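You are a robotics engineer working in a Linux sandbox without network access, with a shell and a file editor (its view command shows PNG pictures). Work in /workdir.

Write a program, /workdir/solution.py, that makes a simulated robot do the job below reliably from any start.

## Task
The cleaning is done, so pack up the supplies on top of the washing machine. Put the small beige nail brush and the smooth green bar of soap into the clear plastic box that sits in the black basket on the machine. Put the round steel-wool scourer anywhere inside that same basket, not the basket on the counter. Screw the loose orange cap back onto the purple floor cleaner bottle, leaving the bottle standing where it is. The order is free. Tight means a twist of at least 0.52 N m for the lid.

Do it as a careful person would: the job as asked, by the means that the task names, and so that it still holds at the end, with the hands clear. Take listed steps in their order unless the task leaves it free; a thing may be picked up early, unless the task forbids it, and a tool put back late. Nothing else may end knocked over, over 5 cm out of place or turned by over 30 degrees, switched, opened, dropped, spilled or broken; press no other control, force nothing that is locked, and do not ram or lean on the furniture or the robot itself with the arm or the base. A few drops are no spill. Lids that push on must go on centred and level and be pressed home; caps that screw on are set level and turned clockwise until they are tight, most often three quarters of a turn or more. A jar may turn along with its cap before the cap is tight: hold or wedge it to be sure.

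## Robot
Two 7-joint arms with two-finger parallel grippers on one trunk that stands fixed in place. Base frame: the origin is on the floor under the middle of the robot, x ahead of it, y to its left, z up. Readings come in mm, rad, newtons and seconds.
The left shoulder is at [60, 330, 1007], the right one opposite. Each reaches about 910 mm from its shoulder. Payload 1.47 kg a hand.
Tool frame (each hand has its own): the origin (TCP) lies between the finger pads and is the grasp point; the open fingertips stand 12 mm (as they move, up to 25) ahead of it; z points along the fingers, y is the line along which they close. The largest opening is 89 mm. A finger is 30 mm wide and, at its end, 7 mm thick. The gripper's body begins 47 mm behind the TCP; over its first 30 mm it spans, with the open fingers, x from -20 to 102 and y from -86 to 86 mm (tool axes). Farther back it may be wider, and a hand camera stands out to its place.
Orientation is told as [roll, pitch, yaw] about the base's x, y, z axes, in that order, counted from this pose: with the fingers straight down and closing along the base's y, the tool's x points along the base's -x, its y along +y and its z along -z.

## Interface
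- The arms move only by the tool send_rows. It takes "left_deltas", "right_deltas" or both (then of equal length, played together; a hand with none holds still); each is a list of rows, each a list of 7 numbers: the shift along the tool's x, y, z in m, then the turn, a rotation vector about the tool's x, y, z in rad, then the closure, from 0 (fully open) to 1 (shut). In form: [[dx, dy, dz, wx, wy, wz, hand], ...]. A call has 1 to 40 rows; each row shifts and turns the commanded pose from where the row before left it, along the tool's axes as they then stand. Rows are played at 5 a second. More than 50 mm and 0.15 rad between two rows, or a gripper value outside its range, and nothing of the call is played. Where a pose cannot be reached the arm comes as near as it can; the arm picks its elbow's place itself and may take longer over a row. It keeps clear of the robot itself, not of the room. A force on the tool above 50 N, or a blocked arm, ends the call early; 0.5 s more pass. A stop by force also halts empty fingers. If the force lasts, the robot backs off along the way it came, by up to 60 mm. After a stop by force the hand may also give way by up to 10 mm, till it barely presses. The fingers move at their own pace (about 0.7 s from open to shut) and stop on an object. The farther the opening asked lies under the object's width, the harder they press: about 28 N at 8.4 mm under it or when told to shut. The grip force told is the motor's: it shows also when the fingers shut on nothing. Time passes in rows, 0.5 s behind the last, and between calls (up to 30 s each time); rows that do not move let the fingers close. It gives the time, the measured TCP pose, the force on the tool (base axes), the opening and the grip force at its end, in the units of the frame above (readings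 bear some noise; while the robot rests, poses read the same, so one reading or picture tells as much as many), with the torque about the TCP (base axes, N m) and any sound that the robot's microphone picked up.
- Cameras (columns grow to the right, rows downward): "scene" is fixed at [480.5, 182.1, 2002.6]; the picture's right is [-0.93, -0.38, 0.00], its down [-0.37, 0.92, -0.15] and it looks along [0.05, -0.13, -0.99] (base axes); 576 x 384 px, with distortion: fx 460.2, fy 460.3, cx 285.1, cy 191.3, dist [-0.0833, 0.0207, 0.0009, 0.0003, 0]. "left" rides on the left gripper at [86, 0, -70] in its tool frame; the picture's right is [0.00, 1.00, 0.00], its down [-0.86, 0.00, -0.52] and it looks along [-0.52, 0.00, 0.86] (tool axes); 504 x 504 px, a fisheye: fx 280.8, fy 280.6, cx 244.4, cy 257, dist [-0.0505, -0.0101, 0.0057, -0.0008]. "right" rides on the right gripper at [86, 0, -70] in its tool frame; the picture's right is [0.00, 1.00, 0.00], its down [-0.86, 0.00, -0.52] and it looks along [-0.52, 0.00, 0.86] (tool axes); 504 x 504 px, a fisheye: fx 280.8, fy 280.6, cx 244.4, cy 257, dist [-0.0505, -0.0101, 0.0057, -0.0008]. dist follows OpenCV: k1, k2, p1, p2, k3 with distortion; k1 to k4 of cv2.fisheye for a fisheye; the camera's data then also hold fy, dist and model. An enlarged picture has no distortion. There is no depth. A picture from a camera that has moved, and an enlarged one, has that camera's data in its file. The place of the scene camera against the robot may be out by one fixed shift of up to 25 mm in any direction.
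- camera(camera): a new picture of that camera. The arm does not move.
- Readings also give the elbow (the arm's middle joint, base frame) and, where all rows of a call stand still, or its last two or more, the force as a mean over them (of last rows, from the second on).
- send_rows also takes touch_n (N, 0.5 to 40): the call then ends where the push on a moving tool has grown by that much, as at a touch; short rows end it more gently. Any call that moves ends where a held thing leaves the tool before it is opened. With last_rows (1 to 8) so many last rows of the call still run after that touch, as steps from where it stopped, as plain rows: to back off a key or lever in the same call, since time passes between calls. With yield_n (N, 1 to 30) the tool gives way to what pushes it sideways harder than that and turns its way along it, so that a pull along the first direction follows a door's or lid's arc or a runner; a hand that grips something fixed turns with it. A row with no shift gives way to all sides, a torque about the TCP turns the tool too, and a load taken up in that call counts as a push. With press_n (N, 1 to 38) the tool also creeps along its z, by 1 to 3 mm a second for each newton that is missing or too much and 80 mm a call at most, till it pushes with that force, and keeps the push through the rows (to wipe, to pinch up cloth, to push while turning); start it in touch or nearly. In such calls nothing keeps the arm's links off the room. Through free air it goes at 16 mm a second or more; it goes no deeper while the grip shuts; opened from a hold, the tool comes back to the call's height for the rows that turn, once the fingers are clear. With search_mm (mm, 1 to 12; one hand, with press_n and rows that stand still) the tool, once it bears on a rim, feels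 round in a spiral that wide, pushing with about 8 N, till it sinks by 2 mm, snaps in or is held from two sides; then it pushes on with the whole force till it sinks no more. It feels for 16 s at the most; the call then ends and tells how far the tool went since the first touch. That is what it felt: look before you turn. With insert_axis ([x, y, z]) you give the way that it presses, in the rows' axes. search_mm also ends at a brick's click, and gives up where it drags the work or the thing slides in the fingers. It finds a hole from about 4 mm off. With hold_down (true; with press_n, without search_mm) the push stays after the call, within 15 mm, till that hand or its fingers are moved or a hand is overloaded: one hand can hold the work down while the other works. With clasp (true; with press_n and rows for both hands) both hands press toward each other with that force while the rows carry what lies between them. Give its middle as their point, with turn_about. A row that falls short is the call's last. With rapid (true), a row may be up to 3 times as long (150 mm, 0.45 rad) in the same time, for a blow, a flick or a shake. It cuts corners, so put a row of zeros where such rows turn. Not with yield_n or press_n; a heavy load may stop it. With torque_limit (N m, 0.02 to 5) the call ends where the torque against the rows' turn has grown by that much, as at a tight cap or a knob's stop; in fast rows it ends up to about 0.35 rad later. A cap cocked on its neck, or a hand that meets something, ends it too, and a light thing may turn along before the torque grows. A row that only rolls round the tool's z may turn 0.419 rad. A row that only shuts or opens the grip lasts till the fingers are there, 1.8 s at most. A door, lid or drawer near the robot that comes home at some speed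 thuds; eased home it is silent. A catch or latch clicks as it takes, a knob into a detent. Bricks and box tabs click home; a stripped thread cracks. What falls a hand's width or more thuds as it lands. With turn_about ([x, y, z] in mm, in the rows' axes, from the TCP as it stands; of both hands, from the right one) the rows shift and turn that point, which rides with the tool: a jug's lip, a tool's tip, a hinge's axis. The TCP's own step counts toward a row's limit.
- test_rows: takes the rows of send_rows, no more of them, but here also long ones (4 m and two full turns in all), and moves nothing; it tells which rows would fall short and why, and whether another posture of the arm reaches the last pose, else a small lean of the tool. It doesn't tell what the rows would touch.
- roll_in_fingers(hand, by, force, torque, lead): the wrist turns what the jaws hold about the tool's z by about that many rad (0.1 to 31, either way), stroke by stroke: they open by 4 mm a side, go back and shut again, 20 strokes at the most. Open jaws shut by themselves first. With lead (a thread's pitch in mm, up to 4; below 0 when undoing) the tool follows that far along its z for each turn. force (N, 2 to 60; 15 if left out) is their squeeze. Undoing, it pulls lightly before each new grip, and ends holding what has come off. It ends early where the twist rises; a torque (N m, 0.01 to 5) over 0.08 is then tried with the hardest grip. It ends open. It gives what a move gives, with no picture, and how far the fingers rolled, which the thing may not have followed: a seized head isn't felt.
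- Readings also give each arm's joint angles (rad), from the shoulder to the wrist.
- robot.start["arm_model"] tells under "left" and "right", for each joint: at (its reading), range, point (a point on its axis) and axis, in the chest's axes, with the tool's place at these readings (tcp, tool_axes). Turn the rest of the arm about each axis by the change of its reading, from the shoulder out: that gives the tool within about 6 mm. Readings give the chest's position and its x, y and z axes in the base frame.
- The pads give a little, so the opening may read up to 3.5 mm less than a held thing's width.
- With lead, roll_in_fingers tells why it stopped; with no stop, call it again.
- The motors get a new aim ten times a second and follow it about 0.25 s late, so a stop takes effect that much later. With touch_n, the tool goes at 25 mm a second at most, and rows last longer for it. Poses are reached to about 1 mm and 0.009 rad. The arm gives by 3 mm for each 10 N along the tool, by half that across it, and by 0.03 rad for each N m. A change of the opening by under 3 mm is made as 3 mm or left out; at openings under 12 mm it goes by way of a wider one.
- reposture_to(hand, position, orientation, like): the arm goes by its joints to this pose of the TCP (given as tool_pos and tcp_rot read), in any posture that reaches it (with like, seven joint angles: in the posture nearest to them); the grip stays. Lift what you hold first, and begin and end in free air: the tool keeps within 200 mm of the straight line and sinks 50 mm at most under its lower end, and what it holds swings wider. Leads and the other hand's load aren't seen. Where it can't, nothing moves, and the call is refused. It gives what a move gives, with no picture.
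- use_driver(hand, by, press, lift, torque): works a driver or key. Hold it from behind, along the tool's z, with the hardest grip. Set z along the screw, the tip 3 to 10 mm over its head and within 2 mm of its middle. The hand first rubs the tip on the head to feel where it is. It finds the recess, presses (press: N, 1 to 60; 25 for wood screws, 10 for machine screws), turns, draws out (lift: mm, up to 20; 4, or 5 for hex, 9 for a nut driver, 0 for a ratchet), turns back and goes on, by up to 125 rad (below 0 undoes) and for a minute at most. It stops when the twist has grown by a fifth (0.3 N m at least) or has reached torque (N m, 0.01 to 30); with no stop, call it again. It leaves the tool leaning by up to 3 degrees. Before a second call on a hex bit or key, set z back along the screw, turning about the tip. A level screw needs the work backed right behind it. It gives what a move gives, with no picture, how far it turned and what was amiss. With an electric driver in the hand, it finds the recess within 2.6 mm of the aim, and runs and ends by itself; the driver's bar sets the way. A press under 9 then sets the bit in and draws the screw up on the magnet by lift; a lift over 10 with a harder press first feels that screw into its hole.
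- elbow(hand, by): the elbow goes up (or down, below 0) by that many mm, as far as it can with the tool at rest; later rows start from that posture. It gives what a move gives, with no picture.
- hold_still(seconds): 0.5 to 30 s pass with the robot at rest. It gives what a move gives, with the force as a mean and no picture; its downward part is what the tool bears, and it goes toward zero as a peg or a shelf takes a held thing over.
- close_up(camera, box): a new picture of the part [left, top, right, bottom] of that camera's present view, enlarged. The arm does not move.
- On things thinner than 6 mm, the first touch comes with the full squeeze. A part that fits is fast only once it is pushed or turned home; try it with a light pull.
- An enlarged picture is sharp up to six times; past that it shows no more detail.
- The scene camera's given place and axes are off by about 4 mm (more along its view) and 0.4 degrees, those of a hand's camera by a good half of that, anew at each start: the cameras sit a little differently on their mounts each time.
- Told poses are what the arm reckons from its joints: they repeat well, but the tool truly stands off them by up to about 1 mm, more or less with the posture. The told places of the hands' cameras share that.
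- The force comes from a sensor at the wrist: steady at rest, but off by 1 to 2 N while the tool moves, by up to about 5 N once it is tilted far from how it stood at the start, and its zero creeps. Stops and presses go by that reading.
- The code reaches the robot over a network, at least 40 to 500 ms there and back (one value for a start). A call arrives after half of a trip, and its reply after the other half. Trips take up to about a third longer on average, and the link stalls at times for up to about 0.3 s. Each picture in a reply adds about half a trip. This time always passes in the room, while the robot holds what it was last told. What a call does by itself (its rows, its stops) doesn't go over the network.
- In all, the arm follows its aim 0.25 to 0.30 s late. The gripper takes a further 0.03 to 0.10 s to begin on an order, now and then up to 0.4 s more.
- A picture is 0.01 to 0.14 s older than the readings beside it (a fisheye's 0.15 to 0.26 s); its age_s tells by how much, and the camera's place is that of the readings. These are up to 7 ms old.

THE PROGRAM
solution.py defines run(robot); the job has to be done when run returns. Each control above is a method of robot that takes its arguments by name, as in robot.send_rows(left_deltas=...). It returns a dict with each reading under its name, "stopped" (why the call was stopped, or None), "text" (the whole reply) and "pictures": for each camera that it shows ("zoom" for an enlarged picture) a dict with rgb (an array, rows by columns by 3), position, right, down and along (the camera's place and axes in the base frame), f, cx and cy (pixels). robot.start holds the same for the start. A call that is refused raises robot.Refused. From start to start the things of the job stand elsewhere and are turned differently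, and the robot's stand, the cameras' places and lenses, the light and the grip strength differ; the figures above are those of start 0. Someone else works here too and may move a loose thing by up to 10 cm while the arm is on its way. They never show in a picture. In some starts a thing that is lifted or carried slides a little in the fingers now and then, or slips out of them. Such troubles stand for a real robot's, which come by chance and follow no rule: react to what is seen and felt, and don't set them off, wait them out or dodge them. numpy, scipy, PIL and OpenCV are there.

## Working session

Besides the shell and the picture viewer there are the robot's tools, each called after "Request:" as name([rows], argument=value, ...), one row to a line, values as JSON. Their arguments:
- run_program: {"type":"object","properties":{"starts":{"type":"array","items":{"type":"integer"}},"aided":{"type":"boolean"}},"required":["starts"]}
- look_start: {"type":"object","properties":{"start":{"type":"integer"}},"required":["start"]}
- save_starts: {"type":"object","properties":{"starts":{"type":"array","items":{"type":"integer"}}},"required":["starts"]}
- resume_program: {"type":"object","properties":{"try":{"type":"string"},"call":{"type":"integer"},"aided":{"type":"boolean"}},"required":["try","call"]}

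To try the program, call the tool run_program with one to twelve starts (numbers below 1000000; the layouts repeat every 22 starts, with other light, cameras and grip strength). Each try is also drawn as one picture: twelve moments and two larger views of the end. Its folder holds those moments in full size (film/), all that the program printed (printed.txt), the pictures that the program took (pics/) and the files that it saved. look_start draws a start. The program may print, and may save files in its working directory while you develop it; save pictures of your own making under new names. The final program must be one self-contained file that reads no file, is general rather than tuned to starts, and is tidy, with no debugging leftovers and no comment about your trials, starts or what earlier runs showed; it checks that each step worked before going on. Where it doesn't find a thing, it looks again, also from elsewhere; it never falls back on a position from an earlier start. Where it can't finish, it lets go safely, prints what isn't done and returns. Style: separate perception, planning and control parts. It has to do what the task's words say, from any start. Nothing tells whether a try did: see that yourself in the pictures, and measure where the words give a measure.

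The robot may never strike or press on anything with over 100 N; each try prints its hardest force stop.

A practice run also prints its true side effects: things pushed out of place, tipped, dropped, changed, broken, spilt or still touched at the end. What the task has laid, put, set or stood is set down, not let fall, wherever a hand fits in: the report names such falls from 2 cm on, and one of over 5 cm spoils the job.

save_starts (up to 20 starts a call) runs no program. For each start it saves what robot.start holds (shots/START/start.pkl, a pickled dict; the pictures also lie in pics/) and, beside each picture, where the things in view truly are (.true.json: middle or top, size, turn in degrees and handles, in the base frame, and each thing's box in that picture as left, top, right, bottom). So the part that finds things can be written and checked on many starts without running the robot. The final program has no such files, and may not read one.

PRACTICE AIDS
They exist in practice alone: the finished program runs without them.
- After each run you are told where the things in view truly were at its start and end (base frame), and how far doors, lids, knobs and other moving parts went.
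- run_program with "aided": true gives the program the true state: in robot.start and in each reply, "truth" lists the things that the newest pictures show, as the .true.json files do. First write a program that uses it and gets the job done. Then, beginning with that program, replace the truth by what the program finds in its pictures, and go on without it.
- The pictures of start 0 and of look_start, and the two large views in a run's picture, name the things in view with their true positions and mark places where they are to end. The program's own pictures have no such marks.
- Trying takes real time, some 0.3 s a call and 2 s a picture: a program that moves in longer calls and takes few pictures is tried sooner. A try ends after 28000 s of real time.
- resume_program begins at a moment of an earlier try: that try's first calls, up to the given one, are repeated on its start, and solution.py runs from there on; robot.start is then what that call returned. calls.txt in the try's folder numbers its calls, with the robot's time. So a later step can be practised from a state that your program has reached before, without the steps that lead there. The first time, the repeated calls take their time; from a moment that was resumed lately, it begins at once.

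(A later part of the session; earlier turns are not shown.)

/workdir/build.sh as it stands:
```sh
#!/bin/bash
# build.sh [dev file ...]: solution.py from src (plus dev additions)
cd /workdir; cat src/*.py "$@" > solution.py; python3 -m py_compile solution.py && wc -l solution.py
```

```bash
cd /workdir; cat src/a_head.py src/b_things.py src/c_geometry.py; diff <(cat keep/v032.py) <(./build.sh >/dev/null; cat solution.py) | head -300
```

```text
"""Pack up the cleaning supplies on the washing machine and cap the floor cleaner.

Parts: what is known of the things, geometry, perception, planning, control, and the job itself.
Lengths are in mm, angles in rad, forces in N, and everything is in the robot's base frame.
"""
import itertools
from contextlib import suppress
from dataclasses import dataclass, field, replace

import cv2
import numpy as np
from scipy import ndimage
from scipy.spatial.transform import Rotation

HANDS = ("left", "right")
OTHER = {"left": "right", "right": "left"}
CAMERAS = ("scene", *HANDS)


class Trouble(Exception):
    """A step did not go as planned."""


class Refusal(Trouble):
    """The robot would not make a move."""


class NoWay(Trouble):
    """No free way was found for a move."""


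class Awkward(Trouble):
    """A thing cannot be taken as it lies."""


# ======================================================================================
# What the things are like
# ======================================================================================

TOP_Z = 850.0                          # height of the machine's top
MACHINE_HALF = (280.0, 297.0)          # half its depth (front to back) and half its width
BACK_GAP, SIDE_GAP = 45.0, 170.0       # room between it and the walls behind it and to its left
COUNTER_GAP, COUNTER_Z = 90.0, 1130.0  # room to its right, and the height of the clutter there
BAR_START, BAR_END, BAR_HALF_LENGTH, BAR_Z = -179.0, -96.0, 215.0, 856.0     # the raised bar along the front of the lid

BOX_FLOOR_Z, BOX_RIM_Z = 858.0, 920.0
BOX_FLOOR_HALF, BOX_RIM_HALF, BOX_CORNER = (84.5, 49.5), (94.5, 59.5), 20.0
BASKET_FLOOR_Z, BASKET_RIM_Z = 855.0, 996.0
BASKET_FLOOR_HALF, BASKET_RIM_HALF, BASKET_CORNER = (138.0, 102.0), (156.0, 120.0), 58.0
BASKET_HANDLE_REACH = 191.0
BOX_OFFSET = 24.0                      # the cloth leaves the box this far off the basket's middle
CLOTH_HALF_LENGTH, CLOTH_BULGE = 120.0, 8.0

NECK_Z = 1098.0
MOUTH_HEIGHT, MOUTH_RADIUS = 234.5, 16.5
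# height above the machine, half-width and half-thickness of the bottle
BOTTLE_PROFILE = np.array([(0, 46.2, 27.7), (8, 47.7, 28), (80, 50, 29), (120, 50.6, 29.7), (145, 50, 30.5), (165, 47, 29.2),
                           (185, 38.8, 26), (205, 27.5, 21.3), (222, 16.5, 16.5), (MOUTH_HEIGHT, 16, 16)])


@dataclass(frozen=True)
class Shape:
    """A small thing as it lies: a slab with rounded corners."""
    length: float
    width: float
    height: float
    corner: float
    tip_height: float      # how far over its underside the fingertips stay
    profile: tuple = ()    # heights on its coloured part, each with how far the side is set in there

    @property
    def round(self):
        return self.length == self.width

    def sag(self, pitch):
        """How much lower it reaches when it is pitched about its middle."""
        return (self.height * (abs(np.cos(pitch)) - 1) + self.length * abs(np.sin(pitch))) / 2


SHAPES = {"soap": Shape(87, 56.6, 30, 22.5, 6, ((0, 10), (2, 5), (7, 1.5), (15, 0), (23, 1.5), (28, 5), (30, 10))),
          "brush": Shape(95, 36, 34, 12, 11, ((15, 2.5), (17.5, 0), (31, 0), (34, 3))),
          "cap": Shape(38.8, 38.8, 24, 19.4, 6, ((0, 0), (22, 0), (23.4, 0.6), (24, 2))),
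          "scourer": Shape(74, 74, 35, 37, 7)}


# ======================================================================================
# Geometry
# ======================================================================================

X, Y, Z = np.eye(3)
FINGERS_DOWN = np.diag([-1.0, 1.0, -1.0])


def turn(axis, angle):
    """Rotation matrices about one unit axis, for an angle or an array of angles."""
    k = np.cross(np.eye(3), axis)
    angle = np.asarray(angle, float)[..., None, None]
    return np.eye(3) + np.sin(angle) * k + (1 - np.cos(angle)) * (k @ k)


def tool_axes(yaw, pitch=0.0, roll=0.0):
    """Tool orientation over a thing whose length lies along yaw: pitched about the closing line, then rolled."""
    return turn(Z, yaw) @ turn(X, roll) @ turn(Y, pitch) @ FINGERS_DOWN


def roll_pitch_yaw(axes):
    """A tool orientation as the robot tells it."""
    spin = axes @ FINGERS_DOWN
    yaw = np.arctan2(spin[1, 0], spin[0, 0])
    rest = turn(Z, -yaw) @ spin
    return [float(np.arctan2(-rest[1, 2], rest[1, 1])), float(np.arctan2(-rest[2, 0], rest[0, 0])), float(yaw)]


def rotation_between(start, end):
    """Rotation vector(s), in base axes, that take one orientation to another."""
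    return Rotation.from_matrix(end @ np.swapaxes(start, -1, -2)).as_rotvec()


def wrap(angle, period=2 * np.pi):
    return (angle + period / 2) % period - period / 2


def quarter_turns(angle):
    return float(np.round(angle / (np.pi / 2)) * np.pi / 2)


def unit(vector):
    return vector / np.linalg.norm(vector, axis=-1, keepdims=True)


def outline_distance(u, v, half_u, half_v, corner):
    """Signed distance from a rounded rectangle's outline; below zero inside."""
    du, dv = np.abs(u) - half_u + corner, np.abs(v) - half_v + corner
    return np.hypot(np.maximum(du, 0), np.maximum(dv, 0)) + np.minimum(np.maximum(du, dv), 0) - corner


def outline(half_u, half_v, corner, spacing):
    """Evenly spaced points on a rounded rectangle, and its outward normals there."""
    angles = np.concatenate([np.linspace(k, k + 1, 12) for k in range(4)]) * np.pi / 2
    signs = np.repeat([(1, 1), (-1, 1), (-1, -1), (1, -1)], 12, axis=0)
    normals = np.stack([np.cos(angles), np.sin(angles)], 1)
    dense = np.hstack([signs * (half_u - corner, half_v - corner) + corner * normals, normals])
    dense = np.vstack([dense, dense[:1]])
    along = np.r_[0, np.cumsum(np.linalg.norm(np.diff(dense[:, :2], axis=0), axis=1) + 1e-9)]
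    at = np.linspace(0, along[-1], int(np.ceil(along[-1] / spacing)), endpoint=False)
    even = np.stack([np.interp(at, along, column) for column in dense.T], 1)
    return even[:, :2], unit(even[:, 2:])


@dataclass(frozen=True)
class Place:
    """Where something stands, seen from above, and the height of what it stands on."""
    x: float
    y: float
    yaw: float = 0.0
    z: float = TOP_Z
    pitch: float = 0.0      # how a thing that has tumbled is turned about its middle
    roll: float = 0.0

    @property
    def xy(self):
        return np.array([self.x, self.y])

    @property
    def upright(self):
        return self.pitch == self.roll == 0

    @property
    def on_its_side(self):
        return abs(np.sin(self.roll)) > np.sqrt(0.5)

    @property
    def axes(self):
        return turn(Z, self.yaw) @ turn(Y, self.pitch) @ turn(X, self.roll)

    def local(self, points):
        """Coordinates of points along and across this place's direction."""
        dx, dy = points[..., 0] - self.x, points[..., 1] - self.y
        c, s = np.cos(self.yaw), np.sin(self.yaw)
        return c * dx + s * dy, c * dy - s * dx

    def point(self, u, v, z):
        """Base-frame point(s) at u along and v across this place's direction, at height z."""
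        c, s = np.cos(self.yaw), np.sin(self.yaw)
        return np.stack(np.broadcast_arrays(self.x + c * u - s * v, self.y + s * u + c * v, z), -1).astype(float)

    def shifted(self, u, v, yaw=0.0, z=None):
        x, y, _ = self.point(u, v, 0.0)
        return Place(float(x), float(y), self.yaw + yaw, self.z if z is None else z)


def place_of(position, axes, z):
    """The place of something whose length lies along the first of its axes."""
    return Place(float(position[0]), float(position[1]), float(np.arctan2(axes[1, 0], axes[0, 0])), z)


def lying(shape, middle, axes, slack):
    """The place of a thing with this middle and these axes; within the slack of resting flat on a side, it does so."""
    if shape.round:
        roll = np.pi * (axes[2, 2] < -0.5)
        top = axes[:, 2] * np.cos(roll)
        yaw, pitch = np.arctan2(top[1], top[0]), np.arctan2(np.hypot(*top[:2]), top[2])
    else:
        yaw, pitch, roll = Rotation.from_matrix(axes).as_euler("ZYX")
    if abs(pitch) < slack and abs(wrap(roll, np.pi / 2)) < slack:
        pitch, roll = 0.0, quarter_turns(roll)
    return Place(middle[0], middle[1], yaw, middle[2] - shape.height / 2, pitch, roll)


def apart(one, other):
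    """How far two places are apart, seen from above."""
    return float(np.linalg.norm(one.xy - other.xy))


def twist(old, new):
    """The least turn from one place to another for something that looks the same from both ends."""
    return float(wrap(new.yaw - old.yaw, np.pi))


def moved_with(pose, old, new):
    """A pose (position, axes) that has gone along with something from its old place to its new one."""
    spin = turn(Z, twist(old, new))
    return new.point(0, 0, 0) + spin @ (pose[0] - old.point(0, 0, 0)), spin @ pose[1]
31a32,35
> class Awkward(Trouble):
>     """A thing cannot be taken as it lies."""
> 
> 
1275a1280,1281
> PUSH = 70.0             # how far a thing that cannot be taken is pushed
> PUSHING_OPENING, PUSHING_Z, PUSHING_LEANS = 14.0, BAR_Z + 4, np.radians((0, 25, -25, 45, -45))
1519a1526,1560
> def push_headings(world, name, spots):
>     """Directions, counted from a thing's length, in which it can be pushed, and their costs: best broadside, and toward the spots."""
>     place, headings = world.things[name], np.arange(16) * np.pi / 8
>     ways = np.linspace(0, PUSH, 5)[:, None]
>     points = place.point(ways * np.cos(headings), ways * np.sin(headings), place.z)
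>     gaps = footprint_gaps(world, name, np.insert(points.reshape(-1, 3), 3, place.yaw, axis=1)).reshape(len(ways), -1)
>     edges = world.top_gap(points * (1, 1, 0))
>     free = (gaps.min(0) > np.minimum(gaps[0], 5) - 3) & (edges[-1] < np.maximum(edges[0] - 20, -70))
>     cost = np.linalg.norm(points[-1, :, None, :2] - spots[:, :2], axis=-1).min(1, initial=500) / 50 - np.minimum(gaps[-1], 60) / 20
>     cost += np.abs(np.sin(headings) if SHAPES[name].round else np.cos(headings))
>     return headings[free], cost[free]
> 
> 
> def plan_pushes(space, name, spots, now):
>     """Ways to set the fingers down behind a thing and push it toward the spots, best first. Their last leg is the push."""
>     place, balls, tip = space.world.things[name], hand_balls(PUSHING_OPENING), tip_reach(PUSHING_OPENING)
>     options = itertools.product(zip(*push_headings(space.world, name, spots)), (-1, 1), PUSHING_LEANS, PUSHING_LEANS, (22, 36, 50))
>     heading, cost, side, pitch, roll, behind = np.reshape([(*way, *rest) for way, *rest in options], (-1, 6)).T
>     axes, ahead = tool_axes(place.yaw + heading + side * np.pi / 2, pitch, roll), turn(Z, place.yaw + heading) @ X
>     position = place.point(0, 0, 0) - (half_extent(name, heading) + behind)[:, None] * ahead - tip * axes[..., 2]
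>     rise = PUSHING_Z - lowest(balls, position, axes)
>     position[:, 2] += rise
>     gaps = [space.hand_gap(position + way * ahead, axes, balls, ["top", name]) for way in (PUSH / 2, PUSH + 10)]
>     good = (rise < PUSHING_Z + 15) & (np.min(gaps, 0) > 4)
>     cost += pitch ** 2 + roll ** 2 + behind / 40
>     pushes = []
>     for reach in reaches_from_above(space, position[good], axes[good], cost[good], balls, False, 3.0, [], now):
>         start, tool = reach.stops[-1]
>         end = start + (PUSH + 10) * unit((place.point(0, 0, 0) - start - tip * tool[:, 2]) * (1, 1, 0)), tool
>         (path,), (followed,) = space.arm.trace(reach.final[None], [end])
>         if followed and space.arm_gap(path, balls).min() > 0:
>             pushes.append(Reach(reach.entry, [*reach.stops, end], path[-1], reach.cost, PUSHING_OPENING))
>     return pushes
> 
> 
1871c1912
<             raise Trouble(f"the fingers met something on their way down to the {name}")
---
>             raise Awkward(f"the fingers met something on their way down to the {name}")
1881,1882c1922,1923
<         if not body.squeezes(hand) or body.width(hand) > width + 6:
<             raise Trouble(f"the fingers did not get hold of the {name}")
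---
>         if not body.squeezes(hand) or name != "scourer" and abs(body.width(hand) - width) > 6:
>             raise Awkward(f"the fingers did not get hold of the {name}")
1887a1929,1938
>     def push(self, hand, name, reaches):
>         """Push a thing along with the side of the fingers, as far as it goes easily."""
>         body, (above, start, end) = self.body, self.travel(hand, reaches).stops
>         self.exits[hand] = (PUSHING_OPENING, [above, body.pose(hand)])
>         del self.world.things[name]
>         body.glide(hand, [above])
>         if body.feel(hand, *start, step=5.0) < 6:
>             body.glide(hand, [end], 5.0, may_stop=True, touch_n=6)
>         self.withdraw(hand)
> 
2063a2115
>         self.awkward = set()    # the things that are to be pushed before they are tried again
2145c2197
<             if not any(self.set_aside(name, pitch) for pitch in pitches):
---
>             if name == "soap" or not any(self.set_aside(name, pitch) for pitch in pitches):
2147c2199,2210
<         raise Trouble(f"the {name} cannot be set the right way up")
---
>         raise Awkward(f"the {name} cannot be set the right way up")
> 
>     def nudge(self, name):
>         """Push a thing toward the open part of the machine's lid, with the nearest hand that can."""
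>         self.locate(name)
>         place, hands = self.world.things[name], self.hands
>         for hand in [] if self.world.in_basket(place.xy) else self.nearest_hands(place):
>             hands.rest(OTHER[hand])
>             if reaches := plan_pushes(hands.space(hand), name, self.free_spots(self.world, name), self.body.joints(hand)):
>                 self.eyes.doubted |= {name} - {"scourer"}
>                 hands.push(hand, name, reaches)
>                 return
2156c2219
<             raise Trouble(f"neither hand can take the {name}")
---
>             raise Awkward(f"neither hand can take the {name}")
2218a2282,2284
>             if name in self.awkward:
>                 self.awkward.remove(name)
>                 self.nudge(name)
2223c2289,2291
<         except FAULTS:
---
>         except FAULTS as trouble:
>             if isinstance(trouble, Awkward):
>                 self.awkward.add(name)
```

```bash
cd /workdir; cat src/e2_world.py src/e1_kinematics.py
```

```text
# ======================================================================================
# Planning: obstacles and free moves
# ======================================================================================

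ARM_MARGIN = 14.0       # always kept round the arm's links
HAND_MARGIN = 30.0      # kept round the hand and its load on moves through free air


@dataclass
class World:
    """What is known of the scene."""
    machine: Place
    box: Place = None
    basket: Place = None     # its v axis points to the side where the cloth hangs
    bottle: Place = None
    things: dict = field(default_factory=dict)

    def in_basket(self, points):
        return outline_distance(*self.basket.local(points), *BASKET_RIM_HALF, BASKET_CORNER) < 0

    def in_box(self, points):
        return outline_distance(*self.box.local(points), *BOX_FLOOR_HALF, BOX_CORNER) < 0

    def support_z(self, point):
        """The height of what a thing would lie on here."""
        if self.basket and self.in_basket(point):
            return BOX_FLOOR_Z
        u, v = self.machine.local(point)
        return BAR_Z if BAR_START < u < BAR_END and abs(v) < BAR_HALF_LENGTH else TOP_Z

    def taken(self, name, place):
        """Whether another thing is known to lie at a place on the machine."""
        others = [other for key, other in self.things.items() if key != name and abs(other.z - place.z) < 7]
        return not (self.basket and self.in_basket(place.xy)) and any(apart(other, place) < 33 for other in others)

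    def neighbours(self, name):
        """The other things that lie within a hand's span of one."""
        return [key for key, other in self.things.items() if key != name and apart(other, self.things[name]) < 130]

    def things_under(self, z):
        """The things that something set down at this height would lie on top of."""
        return [name for name, place in self.things.items() if place.z + SHAPES[name].height < z + 6]

    def move_box(self, box):
        """Take a new place for the box; the basket goes with it, and so does what lies in it if it has clearly moved."""
        def along(place):
            x, y, _ = moved_with((place.point(0, 0, 0), np.eye(3)), self.box, box)[0]
            return replace(place, x=x, y=y, yaw=place.yaw + twist(self.box, box))

        if apart(self.box, box) > 12:
            self.things.update({name: along(place) for name, place in self.things.items() if self.in_basket(place.xy)})
        self.basket, self.box = along(self.basket), box

    def room_gap(self, points):
        """Distance from the walls, the counter beside the machine and the robot's camera mast."""
        u, v = self.machine.local(points)
        walls = np.minimum(MACHINE_HALF[0] + BACK_GAP - u, MACHINE_HALF[1] + SIDE_GAP - v)
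        counter = np.maximum(np.maximum(v + MACHINE_HALF[1] + COUNTER_GAP, -MACHINE_HALF[0] - u), points[..., 2] - COUNTER_Z)
        return np.minimum(np.minimum(walls, counter), np.hypot(points[..., 0] + 150, points[..., 1]) - 60)

    def top_gap(self, points):
        """Distance from the machine; while the tall things on it are not found, it counts as that much higher."""
        height = TOP_Z if self.bottle and self.basket else NECK_Z
        return np.maximum(outline_distance(*self.machine.local(points), *MACHINE_HALF, 30.0), points[..., 2] - height)

    def basket_gap(self, points):
        u, v = self.basket.local(points)
        z = points[..., 2]
        wall = tub_wall_gap(u, v, z, BASKET_FLOOR_Z, BASKET_RIM_Z, BASKET_FLOOR_HALF, BASKET_RIM_HALF, BASKET_CORNER) - 4
        wall -= CLOTH_BULGE * ((v > 0) & (np.abs(u) < CLOTH_HALF_LENGTH))
        handle_middle = (BASKET_HANDLE_REACH + BASKET_RIM_HALF[0]) / 2
        handles = np.maximum(outline_distance(np.abs(u) - handle_middle, v, BASKET_HANDLE_REACH - handle_middle, 62, 10),
                             np.abs(z - BASKET_RIM_Z + 8) - 10)
        return np.minimum(wall, handles)

    def box_gap(self, points):
        u, v = self.box.local(points)
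        floor_half = np.add(BOX_FLOOR_HALF, 2)
        return tub_wall_gap(u, v, points[..., 2], BOX_FLOOR_Z, BOX_RIM_Z, floor_half, BOX_RIM_HALF, BOX_CORNER) - 2

    def bottle_gap(self, points):
        u, v = self.bottle.local(points)
        height = points[..., 2] - TOP_Z
        half_u, half_v = (np.interp(height, BOTTLE_PROFILE[:, 0], BOTTLE_PROFILE[:, k]) for k in (1, 2))
        return above_or_beside(outline_distance(u, v, half_u, half_v, 0.9 * half_v), points[..., 2] - NECK_Z - 6)

    def thing_gap(self, name, points):
        place, shape = self.things[name], SHAPES[name]
        beside = outline_distance(*place.local(points), shape.length / 2, shape.width / 2, shape.corner)
        return above_or_beside(beside, points[..., 2] - place.z - shape.height)

    def gap(self, points, ignore=()):
        """Distance of points from the nearest obstacle that is not named in ignore."""
        gap = self.room_gap(points)
        if "top" not in ignore:
            gap = np.minimum(gap, self.top_gap(points))
        low = points[..., 2] < NECK_Z + 120
        near, gaps = points[low], [gap[low]]
        for name, measure in (("basket", self.basket_gap), ("box", self.box_gap), ("bottle", self.bottle_gap)):
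            if getattr(self, name) is not None and name not in ignore:
                gaps.append(measure(near))
        gaps += [self.thing_gap(name, near) for name in self.things if name not in ignore]
        gap[low] = np.min(gaps, 0)
        return gap


def above_or_beside(beside, above):
    return np.hypot(np.maximum(beside, 0), np.maximum(above, 0)) + np.minimum(np.maximum(beside, above), 0)


def tub_wall_gap(u, v, z, floor_z, rim_z, floor_half, rim_half, corner):
    """Distance from the middle of the flaring wall of an open tub."""
    half_u, half_v = (np.interp(z, (floor_z, rim_z), (floor_half[k], rim_half[k])) for k in (0, 1))
    return np.hypot(outline_distance(u, v, half_u, half_v, corner), np.maximum(z - rim_z, 0))


def carried(balls, position, axes):
    """Base-frame centres of tool-frame balls at the given tool poses."""
    return position[..., None, :] + balls[:, :3] @ np.swapaxes(axes, -1, -2)


def ball_gap(centres, radii, other_centres, other_radii):
    """Least distance between two sets of balls."""
    squared = ((centres ** 2).sum(-1)[..., :, None] + (other_centres ** 2).sum(-1)[..., None, :]
               - 2 * centres @ np.swapaxes(other_centres, -1, -2))
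    return (np.sqrt(np.maximum(squared, 0)) - radii[:, None] - other_radii).min((-1, -2))


def coarse(balls):
    """Fewer and larger balls for checks of the robot against itself."""
    small = balls[balls[:, 3] < 8][::7] + (0, 0, 0, 9)
    return np.vstack([small, balls[balls[:, 3] >= 8]])


class Space:
    """The free space of one arm, with the other arm standing still where its balls are given."""

    def __init__(self, world, arm, other_balls=None):
        self.world, self.arm, self.other = world, arm, other_balls

    def hand_gap(self, position, axes, balls, ignore=()):
        """Clearance of what rides on the tool (balls in the tool frame) from the scene."""
        return (self.world.gap(carried(balls, position, axes), ignore) - balls[:, 3]).min(-1)

    def arm_gap(self, q, balls):
        """Clearance of the links from the scene, and of links and hand from the robot itself, less ARM_MARGIN."""
        link, radii = self.arm.ball_link, ARM_BALLS[:, 4]
        links, balls = self.arm.balls(q), coarse(balls)
        hand = carried(balls, *self.arm.tool(q))
        moving, inner, outer = link > 1, link < 3, link > 5
        gap = (self.world.gap(links[..., moving, :]) - radii[moving]).min(-1)
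        gap = np.minimum(gap, ball_gap(hand, balls[:, 3], links[..., link < 6, :], radii[link < 6]) + 8)
        gap = np.minimum(gap, ball_gap(links[..., outer, :], radii[outer], links[..., inner, :], radii[inner]))
        own, own_radii = np.concatenate([links[..., moving, :], hand], -2), np.r_[radii[moving], balls[:, 3]]
        if self.other is not None:
            gap = np.minimum(gap, ball_gap(own, own_radii, self.other[:, :3], self.other[:, 3]))
        return gap - ARM_MARGIN


class Router:
    """Finds straight joint moves through free air from one posture to another. A load is carried low, and over the machine."""

    def __init__(self, space, start, goal, balls, loaded):
        self.space, self.balls, self.loaded = space, balls, loaded
        self.ends = np.array([start, goal])
        self.end_slack = self.slack(self.ends)

    def slack(self, q):
        """Room to spare for the hand, for the links, and before a load would hang beyond the machine's edge."""
        position, axes = self.space.arm.tool(q)
        inside = -outline_distance(*self.space.world.machine.local(position), *MACHINE_HALF, 30.0)
        return np.stack([self.space.hand_gap(position, axes, self.balls) - HAND_MARGIN, self.space.arm_gap(q, self.balls) - 6,
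                         inside - 30 if self.loaded else np.zeros(len(q))], -1)

    def clear(self, q):
        """Which postures are free; next to an end that is itself tight, less room will do."""
        least = self.end_slack[:, None] + 25 * joint_distance(self.ends[:, None], q)[..., None]
        return np.all(self.slack(q) >= np.minimum(least.min(0), 0) - 3, -1)

    def line(self, a, b):
        return np.linspace(a, b, int(np.ceil(np.abs(b - a) @ (700, 700, 450, 500, 280, 280, 110) / 22)) + 2)

    def free(self, a, b):
        q = self.line(a, b)
        return bool(self.clear(q[::6]).all() and self.clear(q).all())

    def route(self):
        """The postures to go through after the start, or None."""
        start, goal = self.ends
        if self.free(start, goal):
            return self.legs([start, goal])
        ways = [self.shortened(way) for way in itertools.islice(self.ways(), 12)]
        return self.legs(min(ways, key=self.cost)) if ways else None

    def cost(self, way):
        heights = self.space.arm.tool(np.linspace(way[:-1], way[1:], 8))[0][..., 2]
        return joint_distance(way[:-1], way[1:]).sum() + self.loaded * heights.max() / 100

    def ways(self, attempts=300):
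        """Grow a tree of free moves from each end, and yield a way whenever the trees meet."""
        start, goal = self.ends
        random = np.random.default_rng(0)
        trees = [[[start]], [[goal]]]       # each node is the way to it from its tree's root
        for attempt in range(attempts):
            tree, other = trees[attempt % 2], trees[1 - attempt % 2]
            target = start + random.uniform(-0.1, 1.1, 7) * (goal - start) + random.normal(size=7) * (0.3, 0.3, 0.2, 0.4, 0.3, 0.3, 0.4)
            target = np.clip(target, *self.space.arm.limits.T)
            way = min(tree, key=lambda way: joint_distance(way[-1], target))
            q = self.line(way[-1], target)[:50]
            steps = np.argmin(np.r_[self.clear(q), False]) * 3 // 4
            if steps >= 2:
                way = way + [q[steps]]
                tree.append(way)
                link = min(other, key=lambda link: joint_distance(link[-1], way[-1]))
                if self.free(way[-1], link[-1]):
                    yield link + way[::-1] if attempt % 2 else way + link[::-1]

    def shortened(self, way):
        """The same way without the postures that can be left out."""
        kept = [0]
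        while kept[-1] < len(way) - 1:
            at = kept[-1]
            kept.append(next(k for k in range(len(way) - 1, at, -1) if k == at + 1 or self.free(way[at], way[k])))
        return np.array(way)[kept]

    def legs(self, way):
        """The way's postures after the first, with more put in where the tool would bow or dip more than the arm allows."""
        postures = []
        for a, b in zip(way[:-1], way[1:]):
            tool = self.space.arm.tool(np.linspace(a, b, 12))[0]
            bow = np.linalg.norm(tool - np.linspace(tool[0], tool[-1], 12), axis=1).max()
            dip = tool[[0, -1], 2].min() - tool[:, 2].min()
            postures += self.legs([a, (a + b) / 2, b]) if bow > 130 or dip > 30 else [b]
        return postures


def joint_distance(a, b):
    return np.linalg.norm((b - a) * (1.5, 1.5, 1.0, 1.2, 0.8, 0.8, 0.3), axis=-1)


# ======================================================================================
# Planning: the robot's body
# ======================================================================================

OPEN_WIDTH = 88.8
RELEASE_PLAY = 6.0      # how much wider than a thing the fingers open to let it go
JOINT_MARGIN = 0.12     # the arm swings its elbow about once a joint nears its stop
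LEAST_ELBOW_BEND = 0.68

# Balls that cover the right arm (the left is its mirror image): the number of joints that move
# the ball, its place from the shoulder with all joints at zero, and its radius.
ARM_BALLS = np.array([
    (0, 0, 0, -210, 63), (0, 0, 0, -130, 55), (1, 0, 0, -60, 50), (1, 0, 0, 0, 50), (1, 0, 45, 0, 50),
    (2, 0, 95, 0, 50), (2, 0, 95, 60, 44), (2, 0, 90, 120, 44), (2, 0, 45, 140, 46), (2, 0, 0, 165, 46),
    (3, 10, 0, 230, 46), (3, 52, 0, 293, 48), (3, 52, -40, 293, 48),
    (4, 52, -85, 293, 45), (4, 15, -88, 335, 40), (4, -20, -80, 385, 40), (4, -25, -40, 405, 40), (4, -25, 0, 425, 42),
    (5, -25, 0, 475, 42), (5, -25, -35, 500, 40), (5, -25, -75, 530, 34), (5, -25, -82, 580, 34), (5, -25, -68, 635, 44),
    (6, -25, -20, 635, 42), (6, -25, 20, 635, 44), (6, -62, 5, 635, 44), (6, -101, 0, 630, 42), (6, -101, 0, 680, 40)], float)

# Balls that cover the gripper's body, the box on its back and its camera, in the tool frame.
HAND_BALLS = np.array(
    [(0, y, -66, 21) for y in (-32, -11, 11, 32)] + [(0, y, -88, 30) for y in (-23, 0, 23)]
    + [(0, y, -116, 37) for y in (-14, 14)] + [(0, 0, z, 39) for z in (-145, -168, -190)]
    + [(-47, y, z, 10) for y in (-9, 9) for z in (-85, -104)]
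    + [(50, 0, -112, 8), (68, 0, -99, 9), (93, 0, -80, 20)], float)
CAMERA_IN_TOOL, CAMERA_SIGHT = np.array([86.0, 0.0, -70.0]), np.array([-0.52, 0.0, 0.86])


def tip_reach(width):
    """How far the fingertips stand ahead of the TCP at this opening; they swing on links."""
    return np.sqrt(57.7 ** 2 - (width / 2 - 8) ** 2) - 32.2


def hand_balls(width):
    """Balls that cover a gripper at this opening, in the tool frame; the fingers' come first."""
    behind = np.r_[2.5:40:6.0, 44:80:5.0]
    outward = np.interp(behind, (0, 7, 9, 40, 46, 60, 76), (7, 7, 13, 13, 17, 31, 45)) - 2.5
    fingers = [(x, side * (width / 2 + out), tip_reach(width) - back, 2.5)
               for back, out in zip(behind, outward) for x in (-12.5, 0, 12.5) for side in (-1, 1)]
    return np.vstack([fingers, HAND_BALLS])


class Arm:
    """One arm's kinematics. Postures are arrays of seven joint angles, with any leading axes."""

    def __init__(self, start, hand):
        model = start["arm_model"][hand]
        chest_axes, chest = np.array(start["chest axes"]), np.array(start["chest position"])
        self.hand, self.side = hand, 1.0 if hand == "right" else -1.0
        self.limits = np.array(model["range"]) + (JOINT_MARGIN, -JOINT_MARGIN)
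        self.limits[3, 0] = LEAST_ELBOW_BEND
        self.points = np.array(model["point"]) @ chest_axes + chest
        self.axes = unit(np.array(model["axis"]) @ chest_axes)
        self.tcp = np.array(model["tcp"]) @ chest_axes + chest
        self.tool_frame = Rotation.from_matrix((np.array(model["tool_axes"]) @ chest_axes).T).as_matrix()
        self.tcp, self.tool_frame, self.points, self.axes = self.chain(-np.array(model["at"]))
        self.shoulder = self.points[0]
        self.ball_link = ARM_BALLS[:, 0].astype(int)
        self.ball_home = self.shoulder + ARM_BALLS[:, 1:4] * (1, self.side, 1)

    def links(self, q):
        """Rotation and shift of each link, from the fixed base out to the hand."""
        spin = [np.broadcast_to(np.eye(3), q.shape[:-1] + (3, 3))]
        shift = [np.zeros(q.shape[:-1] + (3,))]
        for joint in range(7):
            spin.append(spin[-1] @ turn(self.axes[joint], q[..., joint]))
            shift.append(shift[-1] + (spin[-2] - spin[-1]) @ self.points[joint])
        return np.stack(spin, -3), np.stack(shift, -2)

    def chain(self, q):
        """TCP, tool orientation, and a point on and the direction of each joint's axis."""
        spin, shift = self.links(q)
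        points = np.einsum("...kij,kj->...ki", spin[..., :7, :, :], self.points) + shift[..., :7, :]
        axes = np.einsum("...kij,kj->...ki", spin[..., :7, :, :], self.axes)
        return spin[..., 7, :, :] @ self.tcp + shift[..., 7, :], spin[..., 7, :, :] @ self.tool_frame, points, axes

    def tool(self, q):
        return self.chain(q)[:2]

    def balls(self, q):
        """Centres of the balls that cover the arm up to its wrist."""
        spin, shift = self.links(q)
        return np.einsum("...kij,kj->...ki", spin[..., self.ball_link, :, :], self.ball_home) + shift[..., self.ball_link, :]

    def cover(self, q, gripper):
        """Balls (centre, radius) that cover the arm in one posture, and the gripper's balls on it."""
        gripper = coarse(gripper)
        centres = np.vstack([self.balls(q), carried(gripper, *self.tool(q))])
        return np.column_stack([centres, np.r_[ARM_BALLS[:, 4], gripper[:, 3]]])

    def follow(self, q, position, axes, steps=4, hold_swivel=False):
        """Least joint motion from postures q (n, 7) to tool poses, as the arm itself follows rows."""
        q = q.copy()
        for step in range(steps + 1):
            tcp, frame, points, directions = self.chain(q)
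            error = np.hstack([(position - tcp) / 300, rotation_between(frame, axes)])
            if step == steps:
                break
            jacobian = np.concatenate([np.cross(directions, tcp[:, None] - points) / 300, directions], 2)
            if hold_swivel:
                jacobian[:, 2] = 0
            gram = np.swapaxes(jacobian, 1, 2) @ jacobian + 1e-4 * np.eye(6)
            change = (jacobian @ np.linalg.solve(gram, error[..., None]))[..., 0]
            q += change / np.maximum(1, np.abs(change).max(1, keepdims=True) / 0.5)
        return q, np.abs(error).max(1) < 2e-3

    def allowed(self, q):
        return np.all((q > self.limits[:, 0]) & (q < self.limits[:, 1]), -1)

    def postures(self, position, axes, swivels=(0.0, -0.4, 0.4), wrists=((0.0, 1.4),)):
        """Elbow-up postures that reach the given tool poses: (index of the pose, posture) as two arrays."""
        options = np.array([(swivel, *wrist) for swivel in swivels for wrist in wrists])
        index = np.repeat(np.arange(len(position)), len(options))
        options = np.tile(options, (len(position), 1))
        wrist = (position - 247 * axes[..., 2] - self.shoulder)[index]
        near = np.linalg.norm(wrist, axis=1) < 730
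        index, options, wrist = index[near], options[near], wrist[near]
        if not len(index):
            return index, np.zeros((0, 7))
        q = np.zeros((len(index), 7))
        q[:, 0] = self.side * np.arctan2(wrist[:, 1], wrist[:, 0]) - 0.7 * options[:, 0]
        q[:, 1], q[:, 3] = 0.3, 1.4
        q[:, [2, 4, 5]] = options
        _, frame, _, directions = self.chain(q)
        wanted = axes[index][..., 0]
        q[:, 6] = np.arctan2((np.cross(frame[..., 0], wanted) * directions[:, 6]).sum(1), (frame[..., 0] * wanted).sum(1))
        q, reached = self.follow(q, position[index], axes[index], steps=14, hold_swivel=True)
        q = wrap(q)
        good = reached & self.allowed(q)
        return index[good], q[good]

    def trace(self, q, stops, step=22.0):
        """Postures (n, samples, 7) along straight tool paths through stops, and which paths the arm can follow."""
        position, axes = self.tool(q)
        path, good = [q], np.ones(len(q), bool)
        for end, end_axes in stops:
            spin = rotation_between(axes, end_axes)
            count = int(np.ceil(max(np.linalg.norm(end - position, axis=-1).max() / step,
                                    np.linalg.norm(spin, axis=-1).max() / 0.15, 1)))
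            for share in np.arange(1, count + 1) / count:
                q, reached = self.follow(q, position + share * (end - position),
                                         Rotation.from_rotvec(share * spin).as_matrix() @ axes, steps=3)
                good &= reached & self.allowed(q)
                path.append(q)
            position, axes = end, end_axes
        return np.stack(path, 1), good
```

```bash
cd /workdir; cat src/e3_carry.py
```

```text
# ======================================================================================
# Planning: taking things and setting them down
# ======================================================================================

PITCHES = np.radians((0, 10, -10, 20, -20, 30, 40))
TIPPING_PITCHES = np.radians((0, 25, 55, 65, -30, 90, -90))
ROLLS = np.radians((0, 7, -7, 14, -14, 21, -21))
TILTS = np.radians((8, -8, 16, -16))     # where a thing cannot be set down level, one of its ends may touch first
TOPPLING_ROLL = np.radians(50)           # a brush that is set down this far off its side falls onto its back
TOPPLING_LIFT = 13.0                     # room for the finger that is then under it
WRIST_BEHIND_TCP, WRIST_REACH = 247.0, 728.0
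LEAST_TIP_HEIGHT = 6.0  # a thing that has tumbled is taken as low as this
ENTRY_GAP = 16.0        # room round the hand where a free move ends
PUSH = 70.0             # how far a thing that cannot be taken is pushed
PUSHING_OPENING, PUSHING_Z, PUSHING_LEANS = 14.0, BAR_Z + 4, np.radians((0, 25, -25, 45, -45))
WAYS_OUT = ((0, 0), (25, 0.1), (50, 0.2), (20, 0.3), (80, 0.1))     # how far a rising hand draws back and leans


@dataclass(eq=False)
class Reach:
    """A way in to a tool pose: the posture to start from in free air, and the straight legs from there."""
    entry: np.ndarray
    stops: list
    final: np.ndarray
    cost: float = 0.0
    opening: float = OPEN_WIDTH     # of the empty hand on those legs


@dataclass
class Grip:
    """How a thing sits in the fingers: the middle of its underside and its axes, in the tool frame."""
    name: str
    foot: np.ndarray
    axes: np.ndarray
    roll: float = 0.0       # how a thing that has tumbled is turned about the first of these axes

    @classmethod
    def planned(cls, name, pitch, upright=True):
        """Across the thing's width, with the fingertips a little past its middle and over its underside."""
        shape, tool = SHAPES[name], tool_axes(0.0, pitch)
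        tip = np.array([-8 * np.sin(pitch), 0, (shape.tip_height if upright else LEAST_TIP_HEIGHT) + 12 * abs(np.sin(pitch))])
        return cls(name, tip_reach(shape.width) * Z - tool.T @ tip, tool.T)

    def closed_on(self, place, tool):
        """The grip once the fingers of a tool with these axes have squared up the thing that lay at a place.

        The axes of a thing that lay on its side are taken askew, so that it topples where they are set down level.
        """
        roll = quarter_turns(place.roll) * np.sign(tool[:, 1] @ turn(Z, place.yaw)[:, 1])
        askew = TOPPLING_ROLL * np.round(np.sin(roll))
        axes = self.axes @ turn(X, -askew)
        return replace(self, foot=self.middle - axes[:, 2] * SHAPES[self.name].height / 2, axes=axes, roll=roll + askew)

    @property
    def topples(self):
        return abs(wrap(self.roll, np.pi / 2)) > 0.1

    @property
    def middle(self):
        return self.foot + self.axes[:, 2] * SHAPES[self.name].height / 2

    def thing_pose(self, position, axes):
        """Where the thing's underside and its axes are when the tool is at this pose."""
        return position + axes @ self.foot, axes @ self.axes

    def released(self, position, axes):
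        """How the thing comes to lie when a tool at this pose lets go of it."""
        return lying(SHAPES[self.name], position + axes @ self.middle, axes @ self.axes @ turn(X, self.roll), np.pi / 4)

    def tool_poses(self, foot, axes):
        """Where the tool is when the thing's underside is at foot and its axes are as given."""
        tool = axes @ self.axes.T
        return foot - tool @ self.foot, tool

    def load(self):
        """Balls that cover the thing's sides, in the tool frame."""
        shape, radius = SHAPES[self.name], 3.0
        rim, _ = outline(shape.length / 2 - radius, shape.width / 2 - radius, shape.corner - radius, 11.0)
        centres = np.vstack([np.column_stack([rim, np.full(len(rim), z)]) for z in (radius, shape.height - radius)])
        return np.column_stack([self.foot + centres @ self.axes.T, np.full(len(centres), radius)])

    def balls(self, extra_opening=0.0):
        """Balls that cover the gripper with its load."""
        return np.vstack([hand_balls(min(SHAPES[self.name].width + extra_opening, OPEN_WIDTH)), self.load()])


def crowding(gap):
    """The cost of passing an obstacle this closely."""
    return 6 / (np.maximum(gap, -2) + 3)


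def lowest(balls, position, axes):
    """The height down to which balls on the tool reach at the given poses."""
    return (position[:, 2:] + axes[:, 2] @ balls[:, :3].T - balls[:, 3]).min(1)


def reaches_from_above(space, position, axes, cost, balls, in_basket, least_gap, ignore, now, slanted=False):
    """Ways down to the cheapest of the given tool poses; their last leg goes straight down or, if slanted, along the fingers."""
    arm, ignore, tries = space.arm, ("top", *ignore), 24
    rise, heights = (66.0, (172.0,)) if in_basket else (50.0, (105.0, 180.0))
    keep = np.linalg.norm(position + rise * Z - WRIST_BEHIND_TCP * axes[..., 2] - arm.shoulder, axis=1) < WRIST_REACH
    # bulky parts are kept farther from obstacles than the fingers and their load
    padded = balls + np.outer(balls[:, 3] > 7, (0, 0, 0, 4))
    keep &= lowest(padded, position, axes) > TOP_Z - 2
    position, axes, cost = position[keep], axes[keep], cost[keep]
    gap = space.hand_gap(position, axes, padded, ignore)
    order = np.argsort(cost + crowding(gap))
    order = order[gap[order] > least_gap]
    reaches = []
    for first in range(0, min(len(order), 12 * tries), tries):
        chosen = order[first:first + tries]
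        index, q = arm.postures(position[chosen], axes[chosen])
        index = chosen[index]
        for (retreat, lean), height in itertools.product(WAYS_OUT, heights):
            if not len(index):
                break
            homeward = unit((arm.shoulder - position[index]) * (1, 1, 0))
            stops = [(position[index] + rise * (-1.2 * axes[index, :, 2] if slanted else Z), axes[index]),
                     (position[index] + height * Z + retreat * homeward,
                      Rotation.from_rotvec(lean * np.cross(Z, homeward)).as_matrix() @ axes[index])]
            path, good = arm.trace(q, stops)
            hand, links = np.full((2, len(q)), -np.inf)
            gaps = space.hand_gap(*arm.tool(path[good]), padded, ignore)
            hand[good] = np.minimum(gaps.min(1), gaps[:, -1] - ENTRY_GAP)
            good &= hand > least_gap
            links[good] = space.arm_gap(path[good][:, [0, *range(path.shape[1] - 1, 0, -2)]], balls).min(1)
            good &= links > 0
            total = cost[index] + crowding(hand) + crowding(links + 8) + lean + 0.3 * np.abs(q[:, 2])
            total += 0.06 / (path[..., 3].min(1) - LEAST_ELBOW_BEND + 0.1) + 0.1 / (np.abs(path[..., 5]).min(1) + 0.05)
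            if now is not None:
                total += 0.5 * joint_distance(now, path[:, -1])
            reaches += [Reach(path[k, -1], [(stops[0][0][k], axes[index[k]]), (position[index[k]], axes[index[k]])], q[k], total[k])
                        for k in np.flatnonzero(good)]
            index, q = index[~good], q[~good]
        if len(reaches) >= 3:
            break
    return sorted(reaches, key=lambda reach: reach.cost)


def poses_over(grip, spots, tilts=(0.0,)):
    """Tool poses and their costs with the gripped thing on the spots (x, y, z, yaw, cost, pitch): either way round, and rolled a little."""
    shape, turns = SHAPES[grip.name], np.array(list(itertools.product((0, np.pi), ROLLS[:1] if grip.topples else ROLLS, tilts)))
    (flip, roll, tilt), spots = np.tile(turns, (len(spots), 1)).T, np.repeat(spots, len(turns), 0)
    heading, pitch = turn(Z, spots[:, 3]), spots[:, 5]
    foot = spots[:, :3] + np.outer(0.4 * (shape.width * np.abs(np.sin(roll)) + shape.length * np.abs(np.sin(tilt))), Z)
    foot += shape.height / 2 * (Z - (heading @ turn(Y, pitch))[..., 2]) + grip.topples * TOPPLING_LIFT * Z
    position, axes = grip.tool_poses(foot, heading @ turn(X, roll) @ turn(Y, pitch + tilt) @ turn(Z, flip))
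    return position, axes, spots[:, 4] + 9 * (roll ** 2 + tilt ** 2) + 1.2 * np.abs(roll)


def plan_picks(space, grip, now=None):
    """Ways to take a thing with this grip, best first."""
    world, place, shape = space.world, space.world.things[grip.name], SHAPES[grip.name]
    yaws = np.arange(12) * np.pi / 12 if shape.round and not place.pitch else [place.yaw]
    position, axes, cost = poses_over(grip, np.array([(place.x, place.y, place.z, yaw, 0, place.pitch) for yaw in yaws]))
    for opening in np.minimum(shape.width + np.array([28, 16, 8]), OPEN_WIDTH):
        balls = hand_balls(opening)
        clear = lowest(balls, position, axes) > max(place.z - shape.sag(place.pitch), world.support_z(place.xy)) + 2
        reaches = reaches_from_above(space, position[clear], axes[clear], 2 * cost[clear], balls,
                                     world.in_basket(place.xy), 1.0, [grip.name, *world.things_under(place.z)], now)
        if reaches:
            return [replace(reach, opening=opening) for reach in reaches]
    return []


def plan_placings(space, grip, spots, now=None, tilts=(0.0,)):
    """Ways to set the held thing down on one of the spots, best first."""
    if not len(spots):
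        return []
    reaches = reaches_from_above(space, *poses_over(grip, spots, tilts), grip.balls(RELEASE_PLAY), space.world.in_basket(spots[0, :2]),
                                 -1.0, [grip.name, *space.world.things_under(spots[0, 2])], now, grip.topples)
    return [replace(reach, opening=SHAPES[grip.name].width + RELEASE_PLAY) for reach in reaches]


def can_follow(space, reach, now, stops, balls, ignore):
    """Whether corrected stops are near enough to those of a reach, and the arm gets through them freely from where it is."""
    (planned, planned_axes), (position, axes) = reach.stops[-1], stops[-1]
    if np.linalg.norm(position - planned) > 20 or np.linalg.norm(rotation_between(planned_axes, axes)) > 0.25:
        return False
    (path,), (good,) = space.arm.trace(now[None], stops)
    return good and space.hand_gap(*space.arm.tool(path), balls, ("top", *ignore)).min() > -2 and space.arm_gap(path, balls).min() > -6


def untried_first(reaches, tried):
    """The reaches in their order, but with those last that start much like one that has been tried."""
    return sorted(reaches, key=lambda reach: any(joint_distance(reach.entry, other.entry) < 0.3 for other in tried))


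def plan_grip(space, name, spots, pitches=PITCHES):
    """The grip with which one arm best takes a thing and sets it down on one of the spots, or None."""
    options = []
    for pitch in pitches:
        grip = Grip.planned(name, pitch, space.world.things[name].upright)
        picks = plan_picks(space, grip)
        placings = picks and plan_placings(space, grip, spots)
        if placings:
            options.append((picks[0].cost + placings[0].cost + 0.6 * abs(pitch), grip))
    return min(options, key=lambda option: option[0])[1] if options else None


def footprint_gaps(world, name, spots, ignore=()):
    """Clearance of a thing, were it lying on each of the spots."""
    load = Grip(name, np.zeros(3), np.eye(3)).load()
    return (world.gap(carried(load, spots[:, :3], turn(Z, spots[:, 3])), ("top", name, *ignore)) - load[:, 3]).min(-1)


def spot_grid(frame, us, vs, yaws, z):
    """Spots (x, y, z, yaw, cost, pitch) on a grid in a place's frame, and their coordinates in that frame."""
    u, v, yaw = np.array(list(itertools.product(us, vs, yaws))).T
    return np.column_stack([frame.point(u, v, z), frame.yaw + yaw, np.zeros((len(u), 2))]), u, v, yaw


def best_spots(spots, gap, least_gap, count):
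    order = np.argsort(spots[:, 4] + crowding(gap))
    return spots[order[gap[order] > least_gap][:count]]


def half_extent(name, yaw):
    """How far a thing that is turned by yaw reaches from its middle, along the direction that yaw counts from."""
    shape = SHAPES[name]
    return shape.corner + np.abs([np.cos(yaw), np.sin(yaw)]).T @ (shape.length / 2 - shape.corner, shape.width / 2 - shape.corner)


def box_spots(world, name, leave_room):
    """Spots on the box's floor; the first thing to go in keeps to one end."""
    spots, u, _, yaw = spot_grid(world.box, np.arange(-52, 53, 4), (-4, 0, 4), np.radians(np.arange(0, 180, 15)), BOX_FLOOR_Z)
    gap = footprint_gaps(world, name, spots)
    if leave_room:
        spots[:, 4] = 0.06 * np.maximum(14 + half_extent(name, yaw) - np.abs(u), 0)
        gap[np.abs(u) < half_extent(name, yaw)] = -np.inf
    return best_spots(spots, gap, 0.5, 90)


def packing_spots(world, name):
    """Where a thing is to go. The room beside the box is too narrow for the scourer, so it is laid on what the box holds."""
    packed = [other for other in ("soap", "brush") if other != name and other in world.things and world.in_box(world.things[other].xy)]
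    if name != "scourer" or not packed:
        return box_spots(world, name, name != "scourer" and not packed)
    spots, *_ = spot_grid(world.box, np.arange(-30, 31, 5), (0,), np.radians(np.arange(0, 180, 15)), BOX_FLOOR_Z + 32)
    spots[:, 4] = 0.03 * np.abs(np.linalg.norm(spots[:, :2] - world.things[packed[0]].xy, axis=1) - 15)
    return spots


def free_spots(world, name, shoulders):
    """Free spots on the flat part of the machine's lid, those that are nearest to both shoulders first."""
    spots, u, _, yaw = spot_grid(world.machine, np.arange(-70, 120, 22), np.arange(-190, 200, 25), np.radians(np.arange(0, 180, 30)), TOP_Z)
    spots[:, 4] = np.max([np.linalg.norm(spots[:, :2] - shoulder[:2], axis=1) for shoulder in shoulders], 0) / 120
    gap = footprint_gaps(world, name, spots)
    gap[(u - half_extent(name, yaw) < BAR_END + 3) | world.in_basket(spots[:, :2])] = -np.inf
    return best_spots(spots, gap / 12, 2.5, 60)


def tipped(spots, name, pitch, facing):
    """The same spots for a thing that is to lie pitched on them toward either end, by preference in the direction facing."""
    spots = np.vstack([spots + (0, 0, SHAPES[name].sag(pitch), 0, 0, way) for way in {pitch, -pitch}])
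    spots[:, 4] -= np.sin(spots[:, 5]) * np.cos(spots[:, 3] - facing)
    return spots


def push_headings(world, name, spots):
    """Directions, counted from a thing's length, in which it can be pushed, and their costs: best broadside, and toward the spots."""
    place, headings = world.things[name], np.arange(16) * np.pi / 8
    ways = np.linspace(0, PUSH, 5)[:, None]
    points = place.point(ways * np.cos(headings), ways * np.sin(headings), place.z)
    gaps = footprint_gaps(world, name, np.insert(points.reshape(-1, 3), 3, place.yaw, axis=1)).reshape(len(ways), -1)
    edges = world.top_gap(points * (1, 1, 0))
    free = (gaps.min(0) > np.minimum(gaps[0], 5) - 3) & (edges[-1] < np.maximum(edges[0] - 20, -70))
    cost = np.linalg.norm(points[-1, :, None, :2] - spots[:, :2], axis=-1).min(1, initial=500) / 50 - np.minimum(gaps[-1], 60) / 20
    cost += np.abs(np.sin(headings) if SHAPES[name].round else np.cos(headings))
    return headings[free], cost[free]


def plan_pushes(space, name, spots, now):
    """Ways to set the fingers down behind a thing and push it toward the spots, best first. Their last leg is the push."""
    place, balls, tip = space.world.things[name], hand_balls(PUSHING_OPENING), tip_reach(PUSHING_OPENING)
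    options = itertools.product(zip(*push_headings(space.world, name, spots)), (-1, 1), PUSHING_LEANS, PUSHING_LEANS, (22, 36, 50))
    heading, cost, side, pitch, roll, behind = np.reshape([(*way, *rest) for way, *rest in options], (-1, 6)).T
    axes, ahead = tool_axes(place.yaw + heading + side * np.pi / 2, pitch, roll), turn(Z, place.yaw + heading) @ X
    position = place.point(0, 0, 0) - (half_extent(name, heading) + behind)[:, None] * ahead - tip * axes[..., 2]
    rise = PUSHING_Z - lowest(balls, position, axes)
    position[:, 2] += rise
    gaps = [space.hand_gap(position + way * ahead, axes, balls, ["top", name]) for way in (PUSH / 2, PUSH + 10)]
    good = (rise < PUSHING_Z + 15) & (np.min(gaps, 0) > 4)
    cost += pitch ** 2 + roll ** 2 + behind / 40
    pushes = []
    for reach in reaches_from_above(space, position[good], axes[good], cost[good], balls, False, 3.0, [], now):
        start, tool = reach.stops[-1]
        end = start + (PUSH + 10) * unit((place.point(0, 0, 0) - start - tip * tool[:, 2]) * (1, 1, 0)), tool
        (path,), (followed,) = space.arm.trace(reach.final[None], [end])
        if followed and space.arm_gap(path, balls).min() > 0:
            pushes.append(Reach(reach.entry, [*reach.stops, end], path[-1], reach.cost, PUSHING_OPENING))
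    return pushes


def airy_reaches(space, position, axes):
    """Postures for those of the given tool poses that leave an open hand plenty of room, in their order."""
    _, q = space.arm.postures(position, axes, (0.0,))
    balls = hand_balls(OPEN_WIDTH)
    if len(q):
        q = q[(space.hand_gap(*space.arm.tool(q), balls) > 55) & (space.arm_gap(q, balls) > 4)]
    return [Reach(posture, [], posture) for posture in q]


def plan_rests(space):
    """Ways to hold the hand high up beside its shoulder, out of the other arm's way and the scene camera's."""
    bearings = -space.arm.side * np.radians((60, 45, 30, 15, 0, -10, -20, -30))
    position = Place(*space.arm.shoulder[:2]).point(270 * np.cos(bearings), 270 * np.sin(bearings), 1290.0)
    return airy_reaches(space, position, tool_axes(bearings + np.pi))


def plan_lookouts(space, point, now):
    """Ways to aim the hand's camera at a point from high above, the nearest first."""
    axes = tool_axes(np.arange(8) * np.pi / 4)
    reaches = airy_reaches(space, point - axes @ (CAMERA_IN_TOOL + 480 * CAMERA_SIGHT), axes)
    return sorted(reaches, key=lambda reach: joint_distance(now, reach.entry))


def plan_inspections(space, point, now):
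    """Ways to look down at a point from three sides, best first. The hand keeps its axes, so that its camera's errors stay the same."""
    height, yaw = np.array(list(itertools.product((260, 340, 420), np.arange(12) * np.pi / 6))).T
    axes, balls = tool_axes(yaw, 0.35), hand_balls(OPEN_WIDTH)
    eyes = np.array([point + np.outer(height, Z) + turn(Z, yaw) @ side for side in ((0, -85, 0), (110, 0, 0), (0, 85, 0))])
    hidden = (space.world.gap(np.linspace(point, eyes, 16)[3:], ["top"]).min(0) < 15).sum(0)
    positions = eyes - axes @ CAMERA_IN_TOOL
    index, q = space.arm.postures(positions[0], axes)
    if not len(q):
        return []
    path, good = space.arm.trace(q, [(position[index], axes[index]) for position in positions[1:]], step=40.0)
    good &= (space.hand_gap(*space.arm.tool(path), balls).min(1) > HAND_MARGIN) & (space.arm_gap(path, balls).min(1) > 0)
    cost = 2 * hidden[index] + height[index] / 100 + 0.5 * joint_distance(now, q) + np.abs(q[:, 2])
    reaches = [Reach(q[k], [(position[index[k]], axes[index[k]]) for position in positions], path[k, -1], cost[k]) for k in np.flatnonzero(good)]
    return sorted(reaches, key=lambda reach: reach.cost)
```

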